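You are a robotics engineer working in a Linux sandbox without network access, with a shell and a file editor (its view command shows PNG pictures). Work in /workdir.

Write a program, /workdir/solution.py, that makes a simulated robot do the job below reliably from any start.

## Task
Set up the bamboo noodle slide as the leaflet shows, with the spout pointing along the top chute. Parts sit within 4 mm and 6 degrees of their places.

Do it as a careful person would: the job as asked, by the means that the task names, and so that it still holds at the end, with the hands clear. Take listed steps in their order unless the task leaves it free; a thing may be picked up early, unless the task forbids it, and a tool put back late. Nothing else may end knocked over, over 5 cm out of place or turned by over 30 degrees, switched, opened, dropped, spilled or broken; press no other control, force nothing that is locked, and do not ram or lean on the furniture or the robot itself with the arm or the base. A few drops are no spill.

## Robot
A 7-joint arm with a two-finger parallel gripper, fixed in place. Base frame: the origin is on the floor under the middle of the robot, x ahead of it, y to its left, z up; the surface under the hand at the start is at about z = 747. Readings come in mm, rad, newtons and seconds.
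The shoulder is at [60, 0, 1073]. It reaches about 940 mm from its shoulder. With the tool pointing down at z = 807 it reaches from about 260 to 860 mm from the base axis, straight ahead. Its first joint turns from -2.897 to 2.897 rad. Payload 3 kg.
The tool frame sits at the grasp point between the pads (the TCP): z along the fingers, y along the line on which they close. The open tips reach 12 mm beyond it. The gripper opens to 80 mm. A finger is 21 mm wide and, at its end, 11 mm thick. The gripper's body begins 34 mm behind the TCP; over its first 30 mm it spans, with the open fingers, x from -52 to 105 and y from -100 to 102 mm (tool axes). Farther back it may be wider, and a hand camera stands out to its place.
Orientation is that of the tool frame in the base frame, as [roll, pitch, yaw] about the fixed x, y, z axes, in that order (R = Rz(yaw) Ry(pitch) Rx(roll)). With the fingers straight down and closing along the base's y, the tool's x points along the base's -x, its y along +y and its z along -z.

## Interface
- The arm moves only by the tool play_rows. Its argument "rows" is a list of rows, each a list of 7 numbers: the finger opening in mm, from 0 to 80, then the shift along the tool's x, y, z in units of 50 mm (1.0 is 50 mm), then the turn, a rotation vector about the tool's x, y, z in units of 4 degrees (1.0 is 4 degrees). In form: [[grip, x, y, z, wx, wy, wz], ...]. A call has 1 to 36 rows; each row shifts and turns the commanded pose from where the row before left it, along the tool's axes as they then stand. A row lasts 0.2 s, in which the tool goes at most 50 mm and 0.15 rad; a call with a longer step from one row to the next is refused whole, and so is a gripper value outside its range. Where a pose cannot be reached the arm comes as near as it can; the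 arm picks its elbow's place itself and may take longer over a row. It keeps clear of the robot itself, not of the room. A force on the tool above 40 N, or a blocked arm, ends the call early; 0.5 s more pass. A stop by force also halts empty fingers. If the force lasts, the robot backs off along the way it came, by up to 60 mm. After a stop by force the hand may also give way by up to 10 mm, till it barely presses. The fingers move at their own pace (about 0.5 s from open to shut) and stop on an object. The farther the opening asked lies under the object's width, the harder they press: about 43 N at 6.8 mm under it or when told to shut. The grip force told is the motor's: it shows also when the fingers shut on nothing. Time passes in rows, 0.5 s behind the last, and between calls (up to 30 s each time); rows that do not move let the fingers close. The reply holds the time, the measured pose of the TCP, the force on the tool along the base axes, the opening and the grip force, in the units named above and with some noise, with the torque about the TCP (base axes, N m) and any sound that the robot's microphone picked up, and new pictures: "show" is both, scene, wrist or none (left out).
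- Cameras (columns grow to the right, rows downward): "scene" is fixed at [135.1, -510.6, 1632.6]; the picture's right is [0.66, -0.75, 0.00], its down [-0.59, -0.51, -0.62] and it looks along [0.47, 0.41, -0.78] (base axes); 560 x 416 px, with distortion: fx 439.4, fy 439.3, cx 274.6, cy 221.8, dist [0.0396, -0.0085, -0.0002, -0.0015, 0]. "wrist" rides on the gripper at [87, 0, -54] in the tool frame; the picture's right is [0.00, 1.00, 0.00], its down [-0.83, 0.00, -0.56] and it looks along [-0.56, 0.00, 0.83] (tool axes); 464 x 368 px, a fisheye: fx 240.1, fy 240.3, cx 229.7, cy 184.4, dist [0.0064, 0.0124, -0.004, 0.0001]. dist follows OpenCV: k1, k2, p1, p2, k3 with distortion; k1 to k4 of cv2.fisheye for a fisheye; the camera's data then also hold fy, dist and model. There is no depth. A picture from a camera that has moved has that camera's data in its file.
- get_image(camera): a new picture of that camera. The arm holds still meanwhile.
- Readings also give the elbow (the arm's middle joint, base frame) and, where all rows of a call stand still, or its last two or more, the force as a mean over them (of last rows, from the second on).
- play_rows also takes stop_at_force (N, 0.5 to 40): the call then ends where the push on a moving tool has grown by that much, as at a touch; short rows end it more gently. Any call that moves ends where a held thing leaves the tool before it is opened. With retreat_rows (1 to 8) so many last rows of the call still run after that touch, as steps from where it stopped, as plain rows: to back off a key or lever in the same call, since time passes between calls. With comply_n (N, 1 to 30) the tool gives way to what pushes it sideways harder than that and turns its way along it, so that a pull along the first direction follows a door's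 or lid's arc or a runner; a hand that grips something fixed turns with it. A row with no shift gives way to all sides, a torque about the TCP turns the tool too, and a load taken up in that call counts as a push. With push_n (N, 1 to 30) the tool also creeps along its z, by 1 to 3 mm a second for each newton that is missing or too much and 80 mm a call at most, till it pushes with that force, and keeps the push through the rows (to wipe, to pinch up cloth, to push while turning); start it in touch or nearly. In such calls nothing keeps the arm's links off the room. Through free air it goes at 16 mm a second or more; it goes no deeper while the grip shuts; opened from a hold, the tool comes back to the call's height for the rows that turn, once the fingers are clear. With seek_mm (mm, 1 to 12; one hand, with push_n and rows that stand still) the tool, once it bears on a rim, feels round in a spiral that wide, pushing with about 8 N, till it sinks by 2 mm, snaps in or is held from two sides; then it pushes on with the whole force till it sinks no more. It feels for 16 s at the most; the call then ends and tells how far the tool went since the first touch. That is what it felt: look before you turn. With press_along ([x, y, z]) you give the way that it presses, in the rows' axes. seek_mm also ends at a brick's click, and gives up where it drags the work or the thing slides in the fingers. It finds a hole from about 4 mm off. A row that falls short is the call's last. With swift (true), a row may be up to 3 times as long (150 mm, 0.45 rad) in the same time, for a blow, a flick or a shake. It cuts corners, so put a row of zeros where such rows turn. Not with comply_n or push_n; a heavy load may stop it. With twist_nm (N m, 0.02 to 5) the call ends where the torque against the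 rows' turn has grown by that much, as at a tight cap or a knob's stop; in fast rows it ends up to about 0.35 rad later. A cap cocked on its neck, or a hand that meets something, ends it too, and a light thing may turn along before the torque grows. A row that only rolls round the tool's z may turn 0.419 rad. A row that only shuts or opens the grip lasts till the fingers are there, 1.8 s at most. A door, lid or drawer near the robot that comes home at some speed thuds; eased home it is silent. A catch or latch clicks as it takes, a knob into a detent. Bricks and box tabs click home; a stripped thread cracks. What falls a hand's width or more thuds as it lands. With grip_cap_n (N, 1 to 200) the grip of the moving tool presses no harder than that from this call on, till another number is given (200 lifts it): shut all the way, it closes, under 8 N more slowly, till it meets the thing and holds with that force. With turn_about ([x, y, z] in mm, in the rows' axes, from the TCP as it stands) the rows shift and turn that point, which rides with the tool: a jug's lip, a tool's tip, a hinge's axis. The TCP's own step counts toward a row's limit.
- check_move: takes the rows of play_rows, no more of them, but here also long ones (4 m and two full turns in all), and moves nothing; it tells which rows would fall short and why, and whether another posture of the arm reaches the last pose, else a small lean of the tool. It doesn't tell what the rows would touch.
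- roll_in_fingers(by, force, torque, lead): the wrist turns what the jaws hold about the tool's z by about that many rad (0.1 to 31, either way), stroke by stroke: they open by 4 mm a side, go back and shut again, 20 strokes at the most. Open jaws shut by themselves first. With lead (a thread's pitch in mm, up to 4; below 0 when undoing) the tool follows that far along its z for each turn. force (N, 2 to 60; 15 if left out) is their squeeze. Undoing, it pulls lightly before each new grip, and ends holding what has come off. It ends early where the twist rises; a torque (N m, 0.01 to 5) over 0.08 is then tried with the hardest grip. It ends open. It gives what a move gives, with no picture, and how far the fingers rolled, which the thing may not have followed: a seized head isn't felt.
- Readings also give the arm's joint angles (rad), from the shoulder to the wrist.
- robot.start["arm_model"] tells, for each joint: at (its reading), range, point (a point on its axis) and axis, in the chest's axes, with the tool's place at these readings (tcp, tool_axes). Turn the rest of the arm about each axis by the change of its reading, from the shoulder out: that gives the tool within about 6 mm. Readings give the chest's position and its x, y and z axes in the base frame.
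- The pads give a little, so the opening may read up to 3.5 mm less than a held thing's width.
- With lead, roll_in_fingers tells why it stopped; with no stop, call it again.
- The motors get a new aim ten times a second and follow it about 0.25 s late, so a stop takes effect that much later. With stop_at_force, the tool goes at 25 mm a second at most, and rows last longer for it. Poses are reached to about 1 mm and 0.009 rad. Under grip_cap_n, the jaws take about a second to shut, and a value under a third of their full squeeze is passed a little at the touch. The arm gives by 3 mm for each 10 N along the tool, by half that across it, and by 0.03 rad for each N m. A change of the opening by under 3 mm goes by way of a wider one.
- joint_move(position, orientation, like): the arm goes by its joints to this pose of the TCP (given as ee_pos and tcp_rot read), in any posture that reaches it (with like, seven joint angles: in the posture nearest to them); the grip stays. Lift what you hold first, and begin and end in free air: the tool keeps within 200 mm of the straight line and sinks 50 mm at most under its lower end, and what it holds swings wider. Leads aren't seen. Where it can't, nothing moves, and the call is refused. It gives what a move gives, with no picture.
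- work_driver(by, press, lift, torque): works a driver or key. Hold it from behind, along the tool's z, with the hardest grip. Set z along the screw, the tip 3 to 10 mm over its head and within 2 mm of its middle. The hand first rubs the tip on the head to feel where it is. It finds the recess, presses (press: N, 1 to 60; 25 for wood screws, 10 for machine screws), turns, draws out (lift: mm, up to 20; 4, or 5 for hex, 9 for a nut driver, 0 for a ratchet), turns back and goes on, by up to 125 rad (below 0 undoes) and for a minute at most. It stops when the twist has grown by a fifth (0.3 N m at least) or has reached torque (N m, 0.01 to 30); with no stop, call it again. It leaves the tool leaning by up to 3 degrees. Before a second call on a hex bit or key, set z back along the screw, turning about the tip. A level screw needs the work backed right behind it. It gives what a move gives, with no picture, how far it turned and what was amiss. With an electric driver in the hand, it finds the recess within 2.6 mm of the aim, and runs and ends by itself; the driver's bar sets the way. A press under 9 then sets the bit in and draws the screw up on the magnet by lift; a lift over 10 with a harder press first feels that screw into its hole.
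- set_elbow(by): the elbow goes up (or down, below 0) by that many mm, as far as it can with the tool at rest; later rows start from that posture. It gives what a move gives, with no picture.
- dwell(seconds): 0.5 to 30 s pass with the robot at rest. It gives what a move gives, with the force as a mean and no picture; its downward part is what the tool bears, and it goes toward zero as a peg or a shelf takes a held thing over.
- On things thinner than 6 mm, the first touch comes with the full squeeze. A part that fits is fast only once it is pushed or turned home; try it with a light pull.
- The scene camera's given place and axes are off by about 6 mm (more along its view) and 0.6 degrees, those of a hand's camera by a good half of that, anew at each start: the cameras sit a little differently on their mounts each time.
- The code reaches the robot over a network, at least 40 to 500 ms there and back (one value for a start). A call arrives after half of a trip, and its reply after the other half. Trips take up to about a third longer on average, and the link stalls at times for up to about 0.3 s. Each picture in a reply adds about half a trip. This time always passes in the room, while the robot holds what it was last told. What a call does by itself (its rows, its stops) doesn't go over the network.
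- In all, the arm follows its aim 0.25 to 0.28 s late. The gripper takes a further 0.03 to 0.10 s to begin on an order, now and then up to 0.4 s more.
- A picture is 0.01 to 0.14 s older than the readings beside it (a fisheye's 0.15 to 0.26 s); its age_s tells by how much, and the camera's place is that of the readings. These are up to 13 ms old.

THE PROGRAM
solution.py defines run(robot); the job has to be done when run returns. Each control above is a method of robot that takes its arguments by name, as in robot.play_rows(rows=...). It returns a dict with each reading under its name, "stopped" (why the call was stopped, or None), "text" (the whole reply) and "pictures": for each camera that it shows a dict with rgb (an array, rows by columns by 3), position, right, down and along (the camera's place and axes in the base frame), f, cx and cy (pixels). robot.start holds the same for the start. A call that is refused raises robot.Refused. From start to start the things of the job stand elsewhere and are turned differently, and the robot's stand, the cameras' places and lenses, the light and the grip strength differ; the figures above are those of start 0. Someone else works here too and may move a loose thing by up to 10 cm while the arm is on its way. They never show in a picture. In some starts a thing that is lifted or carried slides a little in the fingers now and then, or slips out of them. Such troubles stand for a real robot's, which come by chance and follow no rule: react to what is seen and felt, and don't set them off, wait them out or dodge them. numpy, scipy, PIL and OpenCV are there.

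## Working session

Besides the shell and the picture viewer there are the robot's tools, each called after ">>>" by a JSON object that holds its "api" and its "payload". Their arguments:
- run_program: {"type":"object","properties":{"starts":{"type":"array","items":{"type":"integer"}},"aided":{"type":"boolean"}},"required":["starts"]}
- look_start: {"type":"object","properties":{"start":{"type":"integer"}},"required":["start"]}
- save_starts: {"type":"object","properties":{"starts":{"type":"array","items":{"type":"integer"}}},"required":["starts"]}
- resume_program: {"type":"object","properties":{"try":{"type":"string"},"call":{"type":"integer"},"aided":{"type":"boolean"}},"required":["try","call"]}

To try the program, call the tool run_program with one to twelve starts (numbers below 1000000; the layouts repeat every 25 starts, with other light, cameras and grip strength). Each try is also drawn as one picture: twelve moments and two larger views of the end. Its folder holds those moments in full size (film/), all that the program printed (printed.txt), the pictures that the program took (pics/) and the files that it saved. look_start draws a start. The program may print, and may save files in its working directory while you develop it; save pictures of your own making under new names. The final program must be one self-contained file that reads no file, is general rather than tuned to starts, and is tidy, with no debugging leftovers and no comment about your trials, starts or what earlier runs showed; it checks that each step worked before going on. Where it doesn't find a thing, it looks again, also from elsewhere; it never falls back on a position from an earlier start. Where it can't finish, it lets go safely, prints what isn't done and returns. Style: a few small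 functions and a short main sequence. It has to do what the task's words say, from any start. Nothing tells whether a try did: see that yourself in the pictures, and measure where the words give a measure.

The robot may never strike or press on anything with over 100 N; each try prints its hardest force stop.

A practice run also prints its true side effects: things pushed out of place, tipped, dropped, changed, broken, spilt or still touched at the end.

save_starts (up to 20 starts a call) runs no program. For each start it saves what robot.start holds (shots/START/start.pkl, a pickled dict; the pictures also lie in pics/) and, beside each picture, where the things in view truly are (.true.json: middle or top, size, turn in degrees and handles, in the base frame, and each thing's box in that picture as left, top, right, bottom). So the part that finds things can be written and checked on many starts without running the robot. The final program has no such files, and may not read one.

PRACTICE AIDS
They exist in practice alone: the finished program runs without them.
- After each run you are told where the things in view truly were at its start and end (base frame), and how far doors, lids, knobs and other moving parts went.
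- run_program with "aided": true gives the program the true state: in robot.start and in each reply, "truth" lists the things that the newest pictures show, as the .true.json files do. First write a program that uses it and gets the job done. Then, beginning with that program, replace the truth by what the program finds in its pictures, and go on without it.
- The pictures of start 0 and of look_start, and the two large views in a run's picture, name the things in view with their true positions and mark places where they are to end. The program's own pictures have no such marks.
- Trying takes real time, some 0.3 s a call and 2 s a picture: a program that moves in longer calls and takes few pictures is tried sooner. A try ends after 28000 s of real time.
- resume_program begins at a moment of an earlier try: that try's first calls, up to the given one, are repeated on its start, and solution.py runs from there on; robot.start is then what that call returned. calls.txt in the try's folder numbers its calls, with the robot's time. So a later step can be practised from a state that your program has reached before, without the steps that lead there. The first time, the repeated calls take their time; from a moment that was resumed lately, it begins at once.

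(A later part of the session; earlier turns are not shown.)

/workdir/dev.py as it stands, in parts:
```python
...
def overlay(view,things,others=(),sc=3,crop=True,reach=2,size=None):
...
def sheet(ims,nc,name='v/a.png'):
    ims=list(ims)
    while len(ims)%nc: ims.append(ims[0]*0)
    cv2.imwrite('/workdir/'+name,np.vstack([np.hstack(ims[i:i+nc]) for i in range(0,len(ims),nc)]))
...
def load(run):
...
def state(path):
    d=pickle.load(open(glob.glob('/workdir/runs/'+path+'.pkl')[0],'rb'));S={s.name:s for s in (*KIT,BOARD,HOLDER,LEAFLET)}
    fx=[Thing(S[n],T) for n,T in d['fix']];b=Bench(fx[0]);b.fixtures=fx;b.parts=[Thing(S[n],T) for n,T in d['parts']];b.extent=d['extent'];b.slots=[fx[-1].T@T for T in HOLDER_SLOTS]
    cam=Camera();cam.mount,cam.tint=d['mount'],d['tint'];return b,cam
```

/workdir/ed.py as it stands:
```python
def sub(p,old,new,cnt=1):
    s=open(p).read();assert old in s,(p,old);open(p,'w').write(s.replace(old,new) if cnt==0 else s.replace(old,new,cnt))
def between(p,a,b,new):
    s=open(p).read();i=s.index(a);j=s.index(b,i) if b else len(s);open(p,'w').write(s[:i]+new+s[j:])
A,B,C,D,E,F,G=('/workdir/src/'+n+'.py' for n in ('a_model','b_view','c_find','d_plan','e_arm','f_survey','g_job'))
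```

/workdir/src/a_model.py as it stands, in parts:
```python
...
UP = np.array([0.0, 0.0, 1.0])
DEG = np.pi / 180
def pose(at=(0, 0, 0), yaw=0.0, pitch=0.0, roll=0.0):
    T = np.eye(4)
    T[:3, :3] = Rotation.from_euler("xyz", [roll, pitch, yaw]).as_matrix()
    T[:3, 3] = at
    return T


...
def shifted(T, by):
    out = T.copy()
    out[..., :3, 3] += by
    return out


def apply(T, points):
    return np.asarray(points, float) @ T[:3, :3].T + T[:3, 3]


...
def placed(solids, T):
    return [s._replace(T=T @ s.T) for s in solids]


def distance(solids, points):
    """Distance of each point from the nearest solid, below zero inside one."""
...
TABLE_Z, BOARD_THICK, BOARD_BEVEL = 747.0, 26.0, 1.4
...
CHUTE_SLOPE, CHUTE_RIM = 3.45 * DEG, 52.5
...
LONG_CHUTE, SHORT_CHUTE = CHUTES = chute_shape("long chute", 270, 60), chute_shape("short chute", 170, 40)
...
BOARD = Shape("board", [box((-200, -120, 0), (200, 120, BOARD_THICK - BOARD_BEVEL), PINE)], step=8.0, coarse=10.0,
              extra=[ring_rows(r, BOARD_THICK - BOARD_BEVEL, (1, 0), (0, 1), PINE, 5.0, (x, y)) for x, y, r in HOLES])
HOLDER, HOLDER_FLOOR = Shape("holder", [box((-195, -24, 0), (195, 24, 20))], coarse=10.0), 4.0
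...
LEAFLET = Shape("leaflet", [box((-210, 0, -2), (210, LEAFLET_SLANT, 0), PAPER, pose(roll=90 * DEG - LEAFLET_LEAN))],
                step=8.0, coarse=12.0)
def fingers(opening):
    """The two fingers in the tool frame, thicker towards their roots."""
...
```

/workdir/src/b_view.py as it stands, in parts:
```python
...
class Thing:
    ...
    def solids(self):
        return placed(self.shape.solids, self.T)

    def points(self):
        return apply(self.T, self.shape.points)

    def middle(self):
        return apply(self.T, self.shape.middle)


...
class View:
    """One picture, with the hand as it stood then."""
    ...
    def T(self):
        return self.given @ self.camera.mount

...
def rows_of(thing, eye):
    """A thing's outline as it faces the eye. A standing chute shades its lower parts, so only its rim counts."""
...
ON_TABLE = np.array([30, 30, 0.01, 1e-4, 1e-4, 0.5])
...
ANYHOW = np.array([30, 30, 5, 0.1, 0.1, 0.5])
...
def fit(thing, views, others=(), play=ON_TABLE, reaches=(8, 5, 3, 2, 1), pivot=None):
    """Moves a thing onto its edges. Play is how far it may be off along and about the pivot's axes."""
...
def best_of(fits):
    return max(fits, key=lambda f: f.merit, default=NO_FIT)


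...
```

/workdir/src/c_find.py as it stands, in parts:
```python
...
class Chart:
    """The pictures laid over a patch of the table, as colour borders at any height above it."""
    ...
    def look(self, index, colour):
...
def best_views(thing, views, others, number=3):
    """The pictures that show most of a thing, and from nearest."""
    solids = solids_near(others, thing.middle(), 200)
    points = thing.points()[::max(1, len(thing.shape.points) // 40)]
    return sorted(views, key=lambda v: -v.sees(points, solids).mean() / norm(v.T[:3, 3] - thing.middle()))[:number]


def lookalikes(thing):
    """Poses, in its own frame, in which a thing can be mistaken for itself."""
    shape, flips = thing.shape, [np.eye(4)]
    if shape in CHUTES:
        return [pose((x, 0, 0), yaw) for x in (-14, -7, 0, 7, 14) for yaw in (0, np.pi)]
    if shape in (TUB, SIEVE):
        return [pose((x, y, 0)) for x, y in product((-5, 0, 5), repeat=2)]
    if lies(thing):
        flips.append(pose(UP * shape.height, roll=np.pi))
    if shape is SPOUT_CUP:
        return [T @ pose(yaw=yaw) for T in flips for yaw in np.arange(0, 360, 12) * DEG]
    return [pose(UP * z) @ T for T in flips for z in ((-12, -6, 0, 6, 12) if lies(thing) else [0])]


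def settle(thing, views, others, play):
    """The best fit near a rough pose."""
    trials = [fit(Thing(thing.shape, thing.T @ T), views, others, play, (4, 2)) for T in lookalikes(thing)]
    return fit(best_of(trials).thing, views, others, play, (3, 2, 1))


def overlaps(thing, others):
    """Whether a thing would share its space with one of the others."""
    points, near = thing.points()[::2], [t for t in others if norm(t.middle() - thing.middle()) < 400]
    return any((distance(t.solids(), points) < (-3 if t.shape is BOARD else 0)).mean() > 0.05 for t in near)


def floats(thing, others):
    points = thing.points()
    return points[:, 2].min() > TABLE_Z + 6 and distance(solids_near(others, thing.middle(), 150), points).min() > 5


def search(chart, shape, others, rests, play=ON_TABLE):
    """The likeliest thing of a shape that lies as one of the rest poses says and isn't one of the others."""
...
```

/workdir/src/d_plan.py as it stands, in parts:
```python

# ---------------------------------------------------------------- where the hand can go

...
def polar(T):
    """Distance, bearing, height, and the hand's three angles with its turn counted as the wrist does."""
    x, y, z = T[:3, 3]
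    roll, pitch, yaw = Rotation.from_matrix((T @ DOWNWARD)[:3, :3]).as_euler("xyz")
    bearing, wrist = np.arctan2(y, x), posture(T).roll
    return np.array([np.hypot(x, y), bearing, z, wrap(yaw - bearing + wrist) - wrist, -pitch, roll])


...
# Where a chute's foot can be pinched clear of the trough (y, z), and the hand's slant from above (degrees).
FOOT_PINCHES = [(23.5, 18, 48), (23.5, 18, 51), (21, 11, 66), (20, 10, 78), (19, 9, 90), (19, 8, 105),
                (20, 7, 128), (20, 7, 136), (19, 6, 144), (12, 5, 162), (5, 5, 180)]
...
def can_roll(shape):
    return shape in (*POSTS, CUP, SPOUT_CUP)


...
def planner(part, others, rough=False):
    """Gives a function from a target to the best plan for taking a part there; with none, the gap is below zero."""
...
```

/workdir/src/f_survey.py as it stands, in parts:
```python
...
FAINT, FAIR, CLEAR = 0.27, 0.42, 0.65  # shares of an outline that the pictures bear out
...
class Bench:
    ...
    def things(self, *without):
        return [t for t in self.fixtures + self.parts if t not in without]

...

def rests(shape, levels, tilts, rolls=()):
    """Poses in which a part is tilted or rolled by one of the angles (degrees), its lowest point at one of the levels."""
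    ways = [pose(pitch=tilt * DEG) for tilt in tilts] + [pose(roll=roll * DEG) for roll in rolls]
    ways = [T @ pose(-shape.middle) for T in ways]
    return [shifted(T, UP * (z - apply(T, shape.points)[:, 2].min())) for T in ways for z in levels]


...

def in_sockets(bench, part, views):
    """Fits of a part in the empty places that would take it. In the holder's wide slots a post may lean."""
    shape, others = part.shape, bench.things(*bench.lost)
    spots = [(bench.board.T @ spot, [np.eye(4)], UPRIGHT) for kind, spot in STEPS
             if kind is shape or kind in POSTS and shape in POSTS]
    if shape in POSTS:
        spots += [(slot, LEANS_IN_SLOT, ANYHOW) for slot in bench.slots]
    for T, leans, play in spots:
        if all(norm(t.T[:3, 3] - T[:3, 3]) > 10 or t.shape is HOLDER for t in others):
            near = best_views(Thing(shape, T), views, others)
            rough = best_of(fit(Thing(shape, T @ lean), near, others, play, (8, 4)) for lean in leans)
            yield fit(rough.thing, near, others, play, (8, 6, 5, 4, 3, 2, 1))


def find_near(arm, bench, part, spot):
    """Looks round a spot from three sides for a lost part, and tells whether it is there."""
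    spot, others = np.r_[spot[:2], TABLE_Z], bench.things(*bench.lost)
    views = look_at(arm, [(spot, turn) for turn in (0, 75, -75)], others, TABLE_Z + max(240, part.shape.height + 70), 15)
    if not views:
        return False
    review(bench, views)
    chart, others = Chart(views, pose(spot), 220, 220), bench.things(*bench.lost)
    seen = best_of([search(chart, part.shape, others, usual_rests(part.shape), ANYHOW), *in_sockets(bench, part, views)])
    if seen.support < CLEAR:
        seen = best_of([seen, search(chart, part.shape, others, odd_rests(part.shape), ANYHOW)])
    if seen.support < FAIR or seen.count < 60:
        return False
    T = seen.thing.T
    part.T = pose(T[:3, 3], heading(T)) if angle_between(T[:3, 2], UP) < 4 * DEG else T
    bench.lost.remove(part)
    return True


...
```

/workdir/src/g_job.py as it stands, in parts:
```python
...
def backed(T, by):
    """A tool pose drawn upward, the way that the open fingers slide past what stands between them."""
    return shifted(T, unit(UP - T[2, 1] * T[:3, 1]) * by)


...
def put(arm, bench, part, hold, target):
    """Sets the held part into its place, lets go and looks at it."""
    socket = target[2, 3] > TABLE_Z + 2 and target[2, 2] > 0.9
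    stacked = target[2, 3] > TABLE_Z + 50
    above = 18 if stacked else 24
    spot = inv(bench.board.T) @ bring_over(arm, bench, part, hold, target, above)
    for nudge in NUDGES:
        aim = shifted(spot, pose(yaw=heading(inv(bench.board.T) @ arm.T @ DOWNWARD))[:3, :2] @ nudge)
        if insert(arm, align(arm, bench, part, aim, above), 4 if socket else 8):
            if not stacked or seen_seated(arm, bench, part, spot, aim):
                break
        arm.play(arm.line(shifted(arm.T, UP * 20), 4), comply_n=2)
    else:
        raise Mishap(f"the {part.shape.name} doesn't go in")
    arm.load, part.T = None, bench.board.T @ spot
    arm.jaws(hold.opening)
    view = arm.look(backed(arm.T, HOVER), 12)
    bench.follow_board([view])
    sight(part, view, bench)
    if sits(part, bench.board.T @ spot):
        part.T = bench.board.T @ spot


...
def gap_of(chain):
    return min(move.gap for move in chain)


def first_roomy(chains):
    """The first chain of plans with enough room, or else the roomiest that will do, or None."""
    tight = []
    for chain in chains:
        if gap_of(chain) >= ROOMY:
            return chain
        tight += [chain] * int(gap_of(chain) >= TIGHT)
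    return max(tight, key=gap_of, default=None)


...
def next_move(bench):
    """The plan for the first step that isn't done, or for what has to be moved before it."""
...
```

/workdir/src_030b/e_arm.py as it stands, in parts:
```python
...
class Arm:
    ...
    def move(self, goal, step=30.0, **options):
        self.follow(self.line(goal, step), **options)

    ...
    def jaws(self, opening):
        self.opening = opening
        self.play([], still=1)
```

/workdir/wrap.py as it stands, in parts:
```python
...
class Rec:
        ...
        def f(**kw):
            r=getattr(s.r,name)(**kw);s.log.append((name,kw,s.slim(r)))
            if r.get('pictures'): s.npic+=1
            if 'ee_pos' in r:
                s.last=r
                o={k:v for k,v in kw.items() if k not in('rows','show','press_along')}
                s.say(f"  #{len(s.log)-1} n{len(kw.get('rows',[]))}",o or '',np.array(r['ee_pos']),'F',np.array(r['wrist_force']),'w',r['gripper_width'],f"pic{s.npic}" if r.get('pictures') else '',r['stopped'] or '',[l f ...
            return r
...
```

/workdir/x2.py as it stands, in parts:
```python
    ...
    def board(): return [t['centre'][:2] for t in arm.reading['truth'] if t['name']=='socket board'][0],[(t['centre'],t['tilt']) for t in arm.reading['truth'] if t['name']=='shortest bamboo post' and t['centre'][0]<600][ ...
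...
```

```bash
cd /workdir; cat > e2.py <<'EOF'
from ed import *
sub(D,"(23.5, 18, 48), (23.5, 18, 51), (21, 11, 66)","(24, 18.5, 49.5), (21, 11, 66)")
sub(G,"    return max(tight, key=gap_of, default=None)","    return max(tight, key=lambda chain: gap_of(chain) - len(chain), default=None)")
sub(G,"""    arm.jaws(hold.opening)
    view = arm.look(""","""    arm.jaws(hold.opening)
    if distance(placed(fingers(hold.opening), backed(arm.T, 15)), part.points()).min() < -2:
        arm.move(arm.T @ pose(-UP * 30), 8)
    view = arm.look(""")
EOF
python e2.py; cat > t57.py <<'EOF'
from dev import *
run='030_start206';L=load(run);bench,cam=state(f'{run}/state263');views=[View(L[k][2],'wrist',cam) for k in (265,267)]
sc=[t for t in bench.parts if t.shape is SHORT_CHUTE][0];ph=min((t for t in bench.parts if t.shape is LONG_CHUTE),key=lambda t:t.T[2,3])
others=bench.things(sc,ph);chart=Chart(views,pose((*sc.T[:2,3],747)),220,220);ims=[]
for shape,rs in ((SHORT_CHUTE,usual_rests),(LONG_CHUTE,usual_rests),(SHORT_CHUTE,odd_rests)):
    t=time.time();f=search(chart,shape,others,rs(shape),ANYHOW);p=f.thing.points()
    print(shape.name,round(f.support,2),f.count,sum(len(rows_of(f.thing,v.T[:3,3])) for v in views),f.thing.middle(),np.degrees(Rotation.from_matrix(f.thing.T[:3,:3]).as_euler('xyz')),[(t.shape.name,distance(t.solids(),p).min().round()) for t in others if distance(t.solids(),p).min()<2],time.time()-t)
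    ims+=[overlay(v,[f.thing],others,size=(460,400)) for v in views]
sheet(ims,4)
EOF
python t57.py
```

```text
short chute 0.31 49 422 [360.24 243.32 801.79] [  0.     0.02 -50.53] [('board', np.float64(1.0)), ('long chute', np.float64(-11.0)), ('shortest post', np.float64(-5.0)), ('shortest post', np.float64(2.0))] 3.2949867248535156
long chute 0.13 380 457 [501.15 348.14 799.07] [  87.33    2.19 -157.76] [('board', np.float64(-2.0)), ('tall post', np.float64(1.0)), ('dipping cup', np.float64(-2.0))] 3.811588764190674
short chute 0.43 255 637 [237.96 526.87 850.29] [-126.88    5.17 -138.68] [('tallest post', np.float64(-9.0))] 30.13865375518799
```

View /workdir/v/a.png

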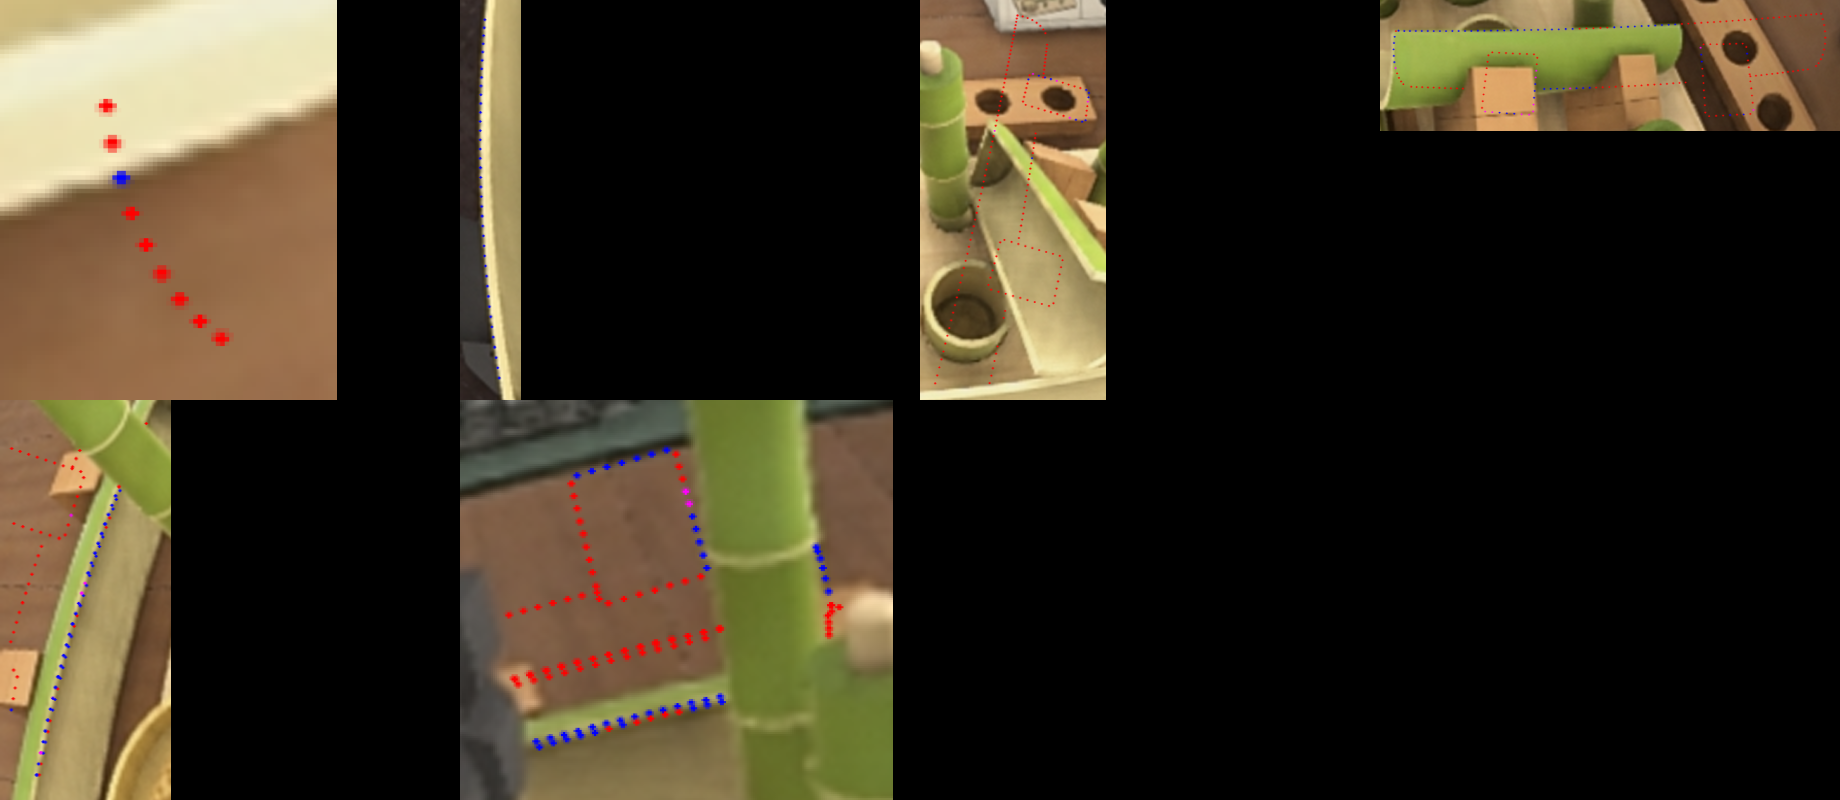

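```bash
cd /workdir; cat > e2.py <<'EOF'
from ed import *
between(C,'def floats(','# ---------------------------------------------------------------- where' if 0 else None,'''def plausible(seen, others):
    """Whether enough of a fitted thing is in sight, and it rests on something without piercing it."""
    points, near = seen.thing.points(), [t for t in others if norm(t.middle() - seen.thing.middle()) < 400]
    gaps = {t: distance(t.solids(), points).min() for t in near}
    rests_on_something = min([points[:, 2].min() - TABLE_Z, *gaps.values()]) < 6
    pierces = any(gap < -6 and t.shape not in (BOARD, HOLDER) for t, gap in gaps.items())
    return (seen.count > max(60, 1.2 * seen.thing.shape.size) and rests_on_something
            and not pierces and not overlaps(seen.thing, others))


def search(chart, shape, others, rests, play=ON_TABLE):
    """The likeliest thing of a shape that lies as one of the rest poses says and isn't one of the others."""
    guesses = []
    for rest in rests:
        yaw_step = 360 if rest[2, 2] ** 2 > 0.999 and shape not in (LEAFLET, *CHUTES) else min(500 / shape.size, 12)
        guesses += islice((g for g in chart.guesses(shape, rest, yaw_step, 40) if not overlaps(g, others)), 4)
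    fits = [fit(g, best_views(g, chart.views, others), others, play, (8, 5, 3, 2)) for g in guesses]
    fits = islice((f for f in sorted(fits, key=lambda f: -f.merit) if plausible(f, others)), 2 + len(rests) // 8)
    return best_of(settle(f.thing, best_views(f.thing, chart.views, others), others, play) for f in fits)
''')
between(F,'def rests(','def in_sockets(','''def rests(shape, levels, tilts, rolls=(0,)):
    """Poses in which a part is rolled and tilted by those angles (degrees), its lowest point at one of the levels."""
    ways = [pose(pitch=tilt * DEG, roll=roll * DEG) @ pose(-shape.middle) for tilt, roll in product(tilts, rolls)]
    return [shifted(T, UP * (z - apply(T, shape.points)[:, 2].min())) for T in ways for z in levels]


def usual_rests(shape):
    return rests(shape, [0, BOARD_THICK], [0, 90] if can_roll(shape) else [0], [0, -90, 90] if shape in CHUTES else [0])


def odd_rests(shape):
    """A fallen part may lean on something or lie on top of it."""
    if shape in CHUTES:
        return rests(shape, [4, 28, 54], [-24, -11, 0, 11, 24], [-125, -90, -60, -30, 0, 30, 60, 90, 125, 180])
    return rests(shape, [2, 16, 32, 50], [0, 20, 45, 68, 80, 90, 100, 112, 180] if can_roll(shape) else [0, 14, 28, 42])


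''')
sub(F,"""    seen = best_of([search(chart, part.shape, others, usual_rests(part.shape), ANYHOW), *in_sockets(bench, part, views)])
""","""    seated = [seen for seen in in_sockets(bench, part, views) if seen.count > 60]
    seen = best_of([search(chart, part.shape, others, usual_rests(part.shape), ANYHOW), *seated])
""")
sub(F,"    if seen.support < FAIR or seen.count < 60:","    if seen.support < FAIR:")
EOF
python e2.py; cat src/d_plan.py | head -5; sed -i 's/^for shape,rs in .*/ph.T=pose((229.2,603,771),-133.8*DEG,0,-90*DEG)@pose(-ph.shape.middle);others=bench.things(sc)\nfor shape,rs in ((SHORT_CHUTE,odd_rests),):/' t57.py; cat >> t57.py <<'EOF'
sc.T=f.thing.T;t=time.time()
try: m=next_move(bench);print('next',m.part.shape.name,m.gap,np.degrees(polar(m.pick)[3:]),np.degrees(polar(m.place)[3:]),apply(inv(bench.board.T),m.target[:3,3]),m.target[2,2],time.time()-t)
except Defeat as e: print(e,time.time()-t)
print('own',planner(sc,bench.things(sc),True)(sc.T).gap)
EOF
python t57.py
```

```text
# ---------------------------------------------------------------- where the hand can go

SHOULDER = np.array([60.0, 0.0, 1073.0])
short chute 0.64 509 593 [472.66 315.69 836.64] [-68.09  33.09  49.39] [('tall post', np.float64(-2.0)), ('short post', np.float64(-1.0)), ('short post', np.float64(-3.0)), ('long chute', np.float64(1.0))] 85.82146525382996
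next long chute 20.828191679080607 [62.9 -0.   0. ] [87.85 -0.    0.  ] [-423.54  -59.09   25.  ] 2.220446049250313e-16 3.7429986000061035
own -99
```

View /workdir/v/a.png

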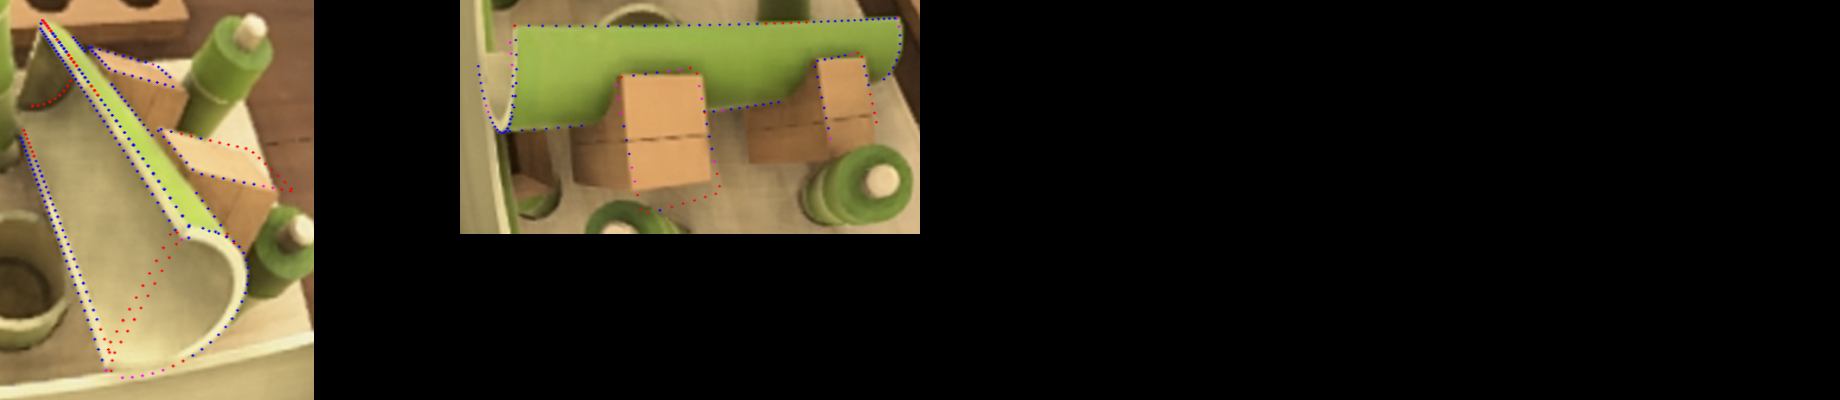

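```bash
cd /workdir; cat > e2.py <<'EOF'
from ed import *
sub(C,"""        return [pose((x, 0, 0), yaw) for x in (-14, -7, 0, 7, 14) for yaw in (0, np.pi)]
""","""        pivots = [np.eye(4), pose(UP * CHUTE_RIM, pitch=CHUTE_SLOPE)][:1 + (thing.T[2, 2] < 0.99)]
        flips += [T @ pose(yaw=np.pi) @ inv(T) for T in pivots]
        return [pose((x, 0, 0)) @ T for x in (-14, -7, 0, 7, 14) for T in flips]
""")
EOF
python e2.py; cat >> t57.py <<'EOF'
for n in range(14):
    t=time.time()
    try: m=next_move(bench)
    except Defeat as e: print(e,time.time()-t);break
    print('next',m.part.shape.name,round(m.gap),np.degrees(polar(m.pick)[3:]).round(),np.degrees(polar(m.place)[3:]).round(),apply(inv(bench.board.T),m.target[:3,3]).round(),round(m.target[2,2],1),round(time.time()-t),flush=True)
    m.part.T=m.target;m.part.moves+=1
    if None not in bench.placed(): break
EOF
python t57.py
```

```text
short chute 0.7 499 591 [473.35 316.24 835.61] [  72.42  -35.62 -138.54] [('tall post', np.float64(-2.0)), ('short post', np.float64(-7.0)), ('long chute', np.float64(1.0))] 84.40369153022766
next long chute 20.828191679080607 [62.9 -0.   0. ] [87.85 -0.    0.  ] [-423.54  -59.09   25.  ] 2.220446049250313e-16 3.4648871421813965
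own -99
next long chute 21 [63. -0.  0.] [88. -0.  0.] [-424.  -59.   25.] 0.0 3
next long chute 7 [89. 40.  0.] [ 88. -50.  -0.] [-320.    0.    0.] 1.0 1
next long chute 19 [96. -0.  0.] [90. -0.  0.] [360.   0.   0.] 1.0 1
next tallest post 30 [-15.  24.  -0.] [ 0. 24.  0.] [-320.  280.    0.] 1.0 3
next tall post 30 [-25.  24.   0.] [ 0. 24. -0.] [-40. 360.   0.] 1.0 2
next tall post 27 [ 6. -0.  0.] [ 0. -0.  0.] [280. -80.   0.] 1.0 2
next short chute 7 [-67.  18. -38.] [ 88. -50.  -0.] [-480.  -40.    0.] 1.0 1
next tall post 30 [ 0. -0.  0.] [ 6. -0.  0.] [60. 75.  8.] 1.0 0
next tall post 30 [ 0. 24. -0.] [-25.  24.  -0.] [-60.  75.   8.] 1.0 0
next tallest post 30 [ 0. 24.  0.] [-15.  24.  -0.] [-170.   75.    8.] 1.0 0
next long chute 23 [ -0. -12.  -0.] [-91. -12.   0.] [ 40. -70.  66.] 1.0 0
next short chute 30 [180.  -0.   0.] [15. -0.  0.] [145.  25. 112.] 1.0 1
next long chute 19 [-94. -12.   0.] [ 95. -12.  -0.] [ -0.  75. 158.] 1.0 0
next spout cup 30 [43.  0.  0.] [-5. -0.  0.] [-170.   75.  208.] 1.0 1
```

View /workdir/v/a.png

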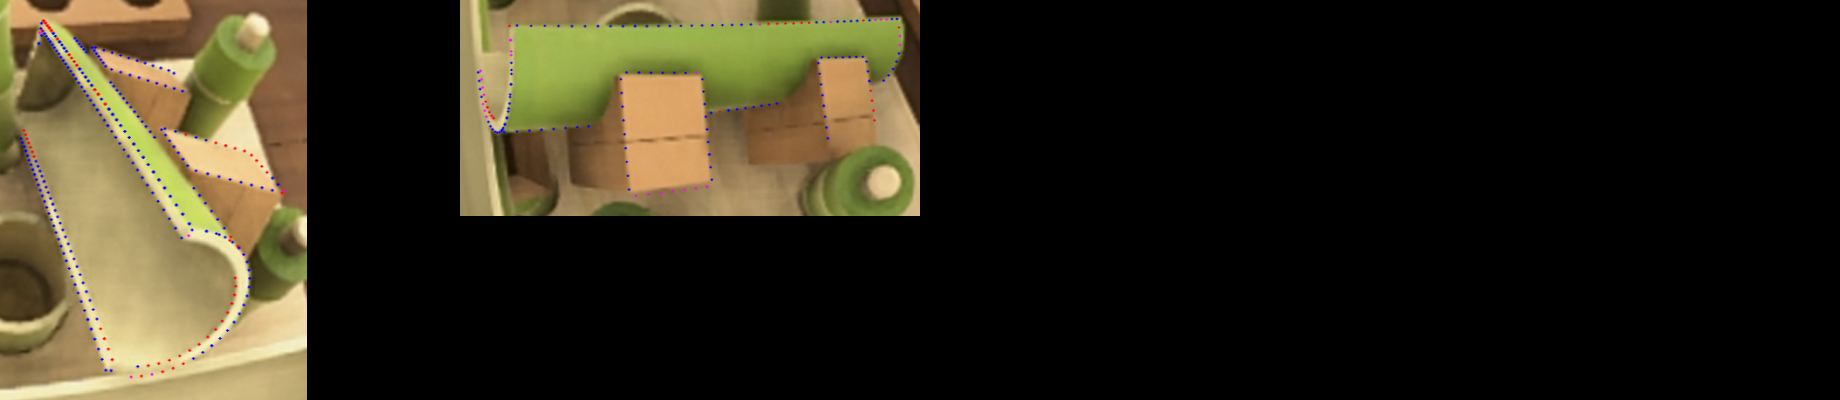

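```bash
cd /workdir; ls; wc -l src/*.py; ls runs | tail -20; df -h . | tail -1
```

```text
build.py
cam.py
colstat.py
dev.py
e1.py
e2.py
ed.py
ev_cases.py
fitb.py
fitb2.py
keep
keep.py
lib0.py
mc0.py
mc1.py
mc2.py
mon.sh
mon.txt
mont.py
mount0.npy
o1.txt
o2.txt
pics
pics.py
rec_cases.py
runs
seq
seq_new
seq_old
shots
solution.py
spies.py
spout.pkl
src
src_022
src_023
src_024
src_029
src_030
src_030b
start0
t1.py
t10.py
t11.py
t12.py
t13.py
t14.py
t15.py
t16.py
t17.py
t18.py
t19.py
t2.py
t20.py
t21.py
t22.py
t23.py
t24.py
t25.py
t26.py
t27.py
t28.py
t29.py
t3.py
t30.py
t31.py
t32.py
t33.py
t34.py
t35.py
t36.py
t37.py
t38.py
t39.py
t4.py
t40.py
t41.py
t42.py
t43.py
t44.py
t45.py
t46.py
t47.py
t48.py
t49.py
t5.py
t50.py
t51.py
t52.py
t53.py
t54.py
t55.py
t56.py
t57.py
t58.py
t59.py
t6.py
t60.py
t61.py
t62.py
t7.py
t8.py
t9.py
tl.py
tr.py
unw.py
v
wrap.py
x1.py
x2.py
x3.py
x4.py
  313 src/a_model.py
  220 src/b_view.py
  139 src/c_find.py
  292 src/d_plan.py
   78 src/e_arm.py
  227 src/f_survey.py
  350 src/g_job.py
 1619 total
029_start102
029_start106
029_start108
029_start112
029_start115
029_start116
029_start118
030_start200
030_start201
030_start202
030_start203
030_start204
030_start205
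030_start206
030_start207
030_start208
030_start209
031_start206
032_start100
032_start103
/dev/vda        252G  2.1G   80G   3% /
```

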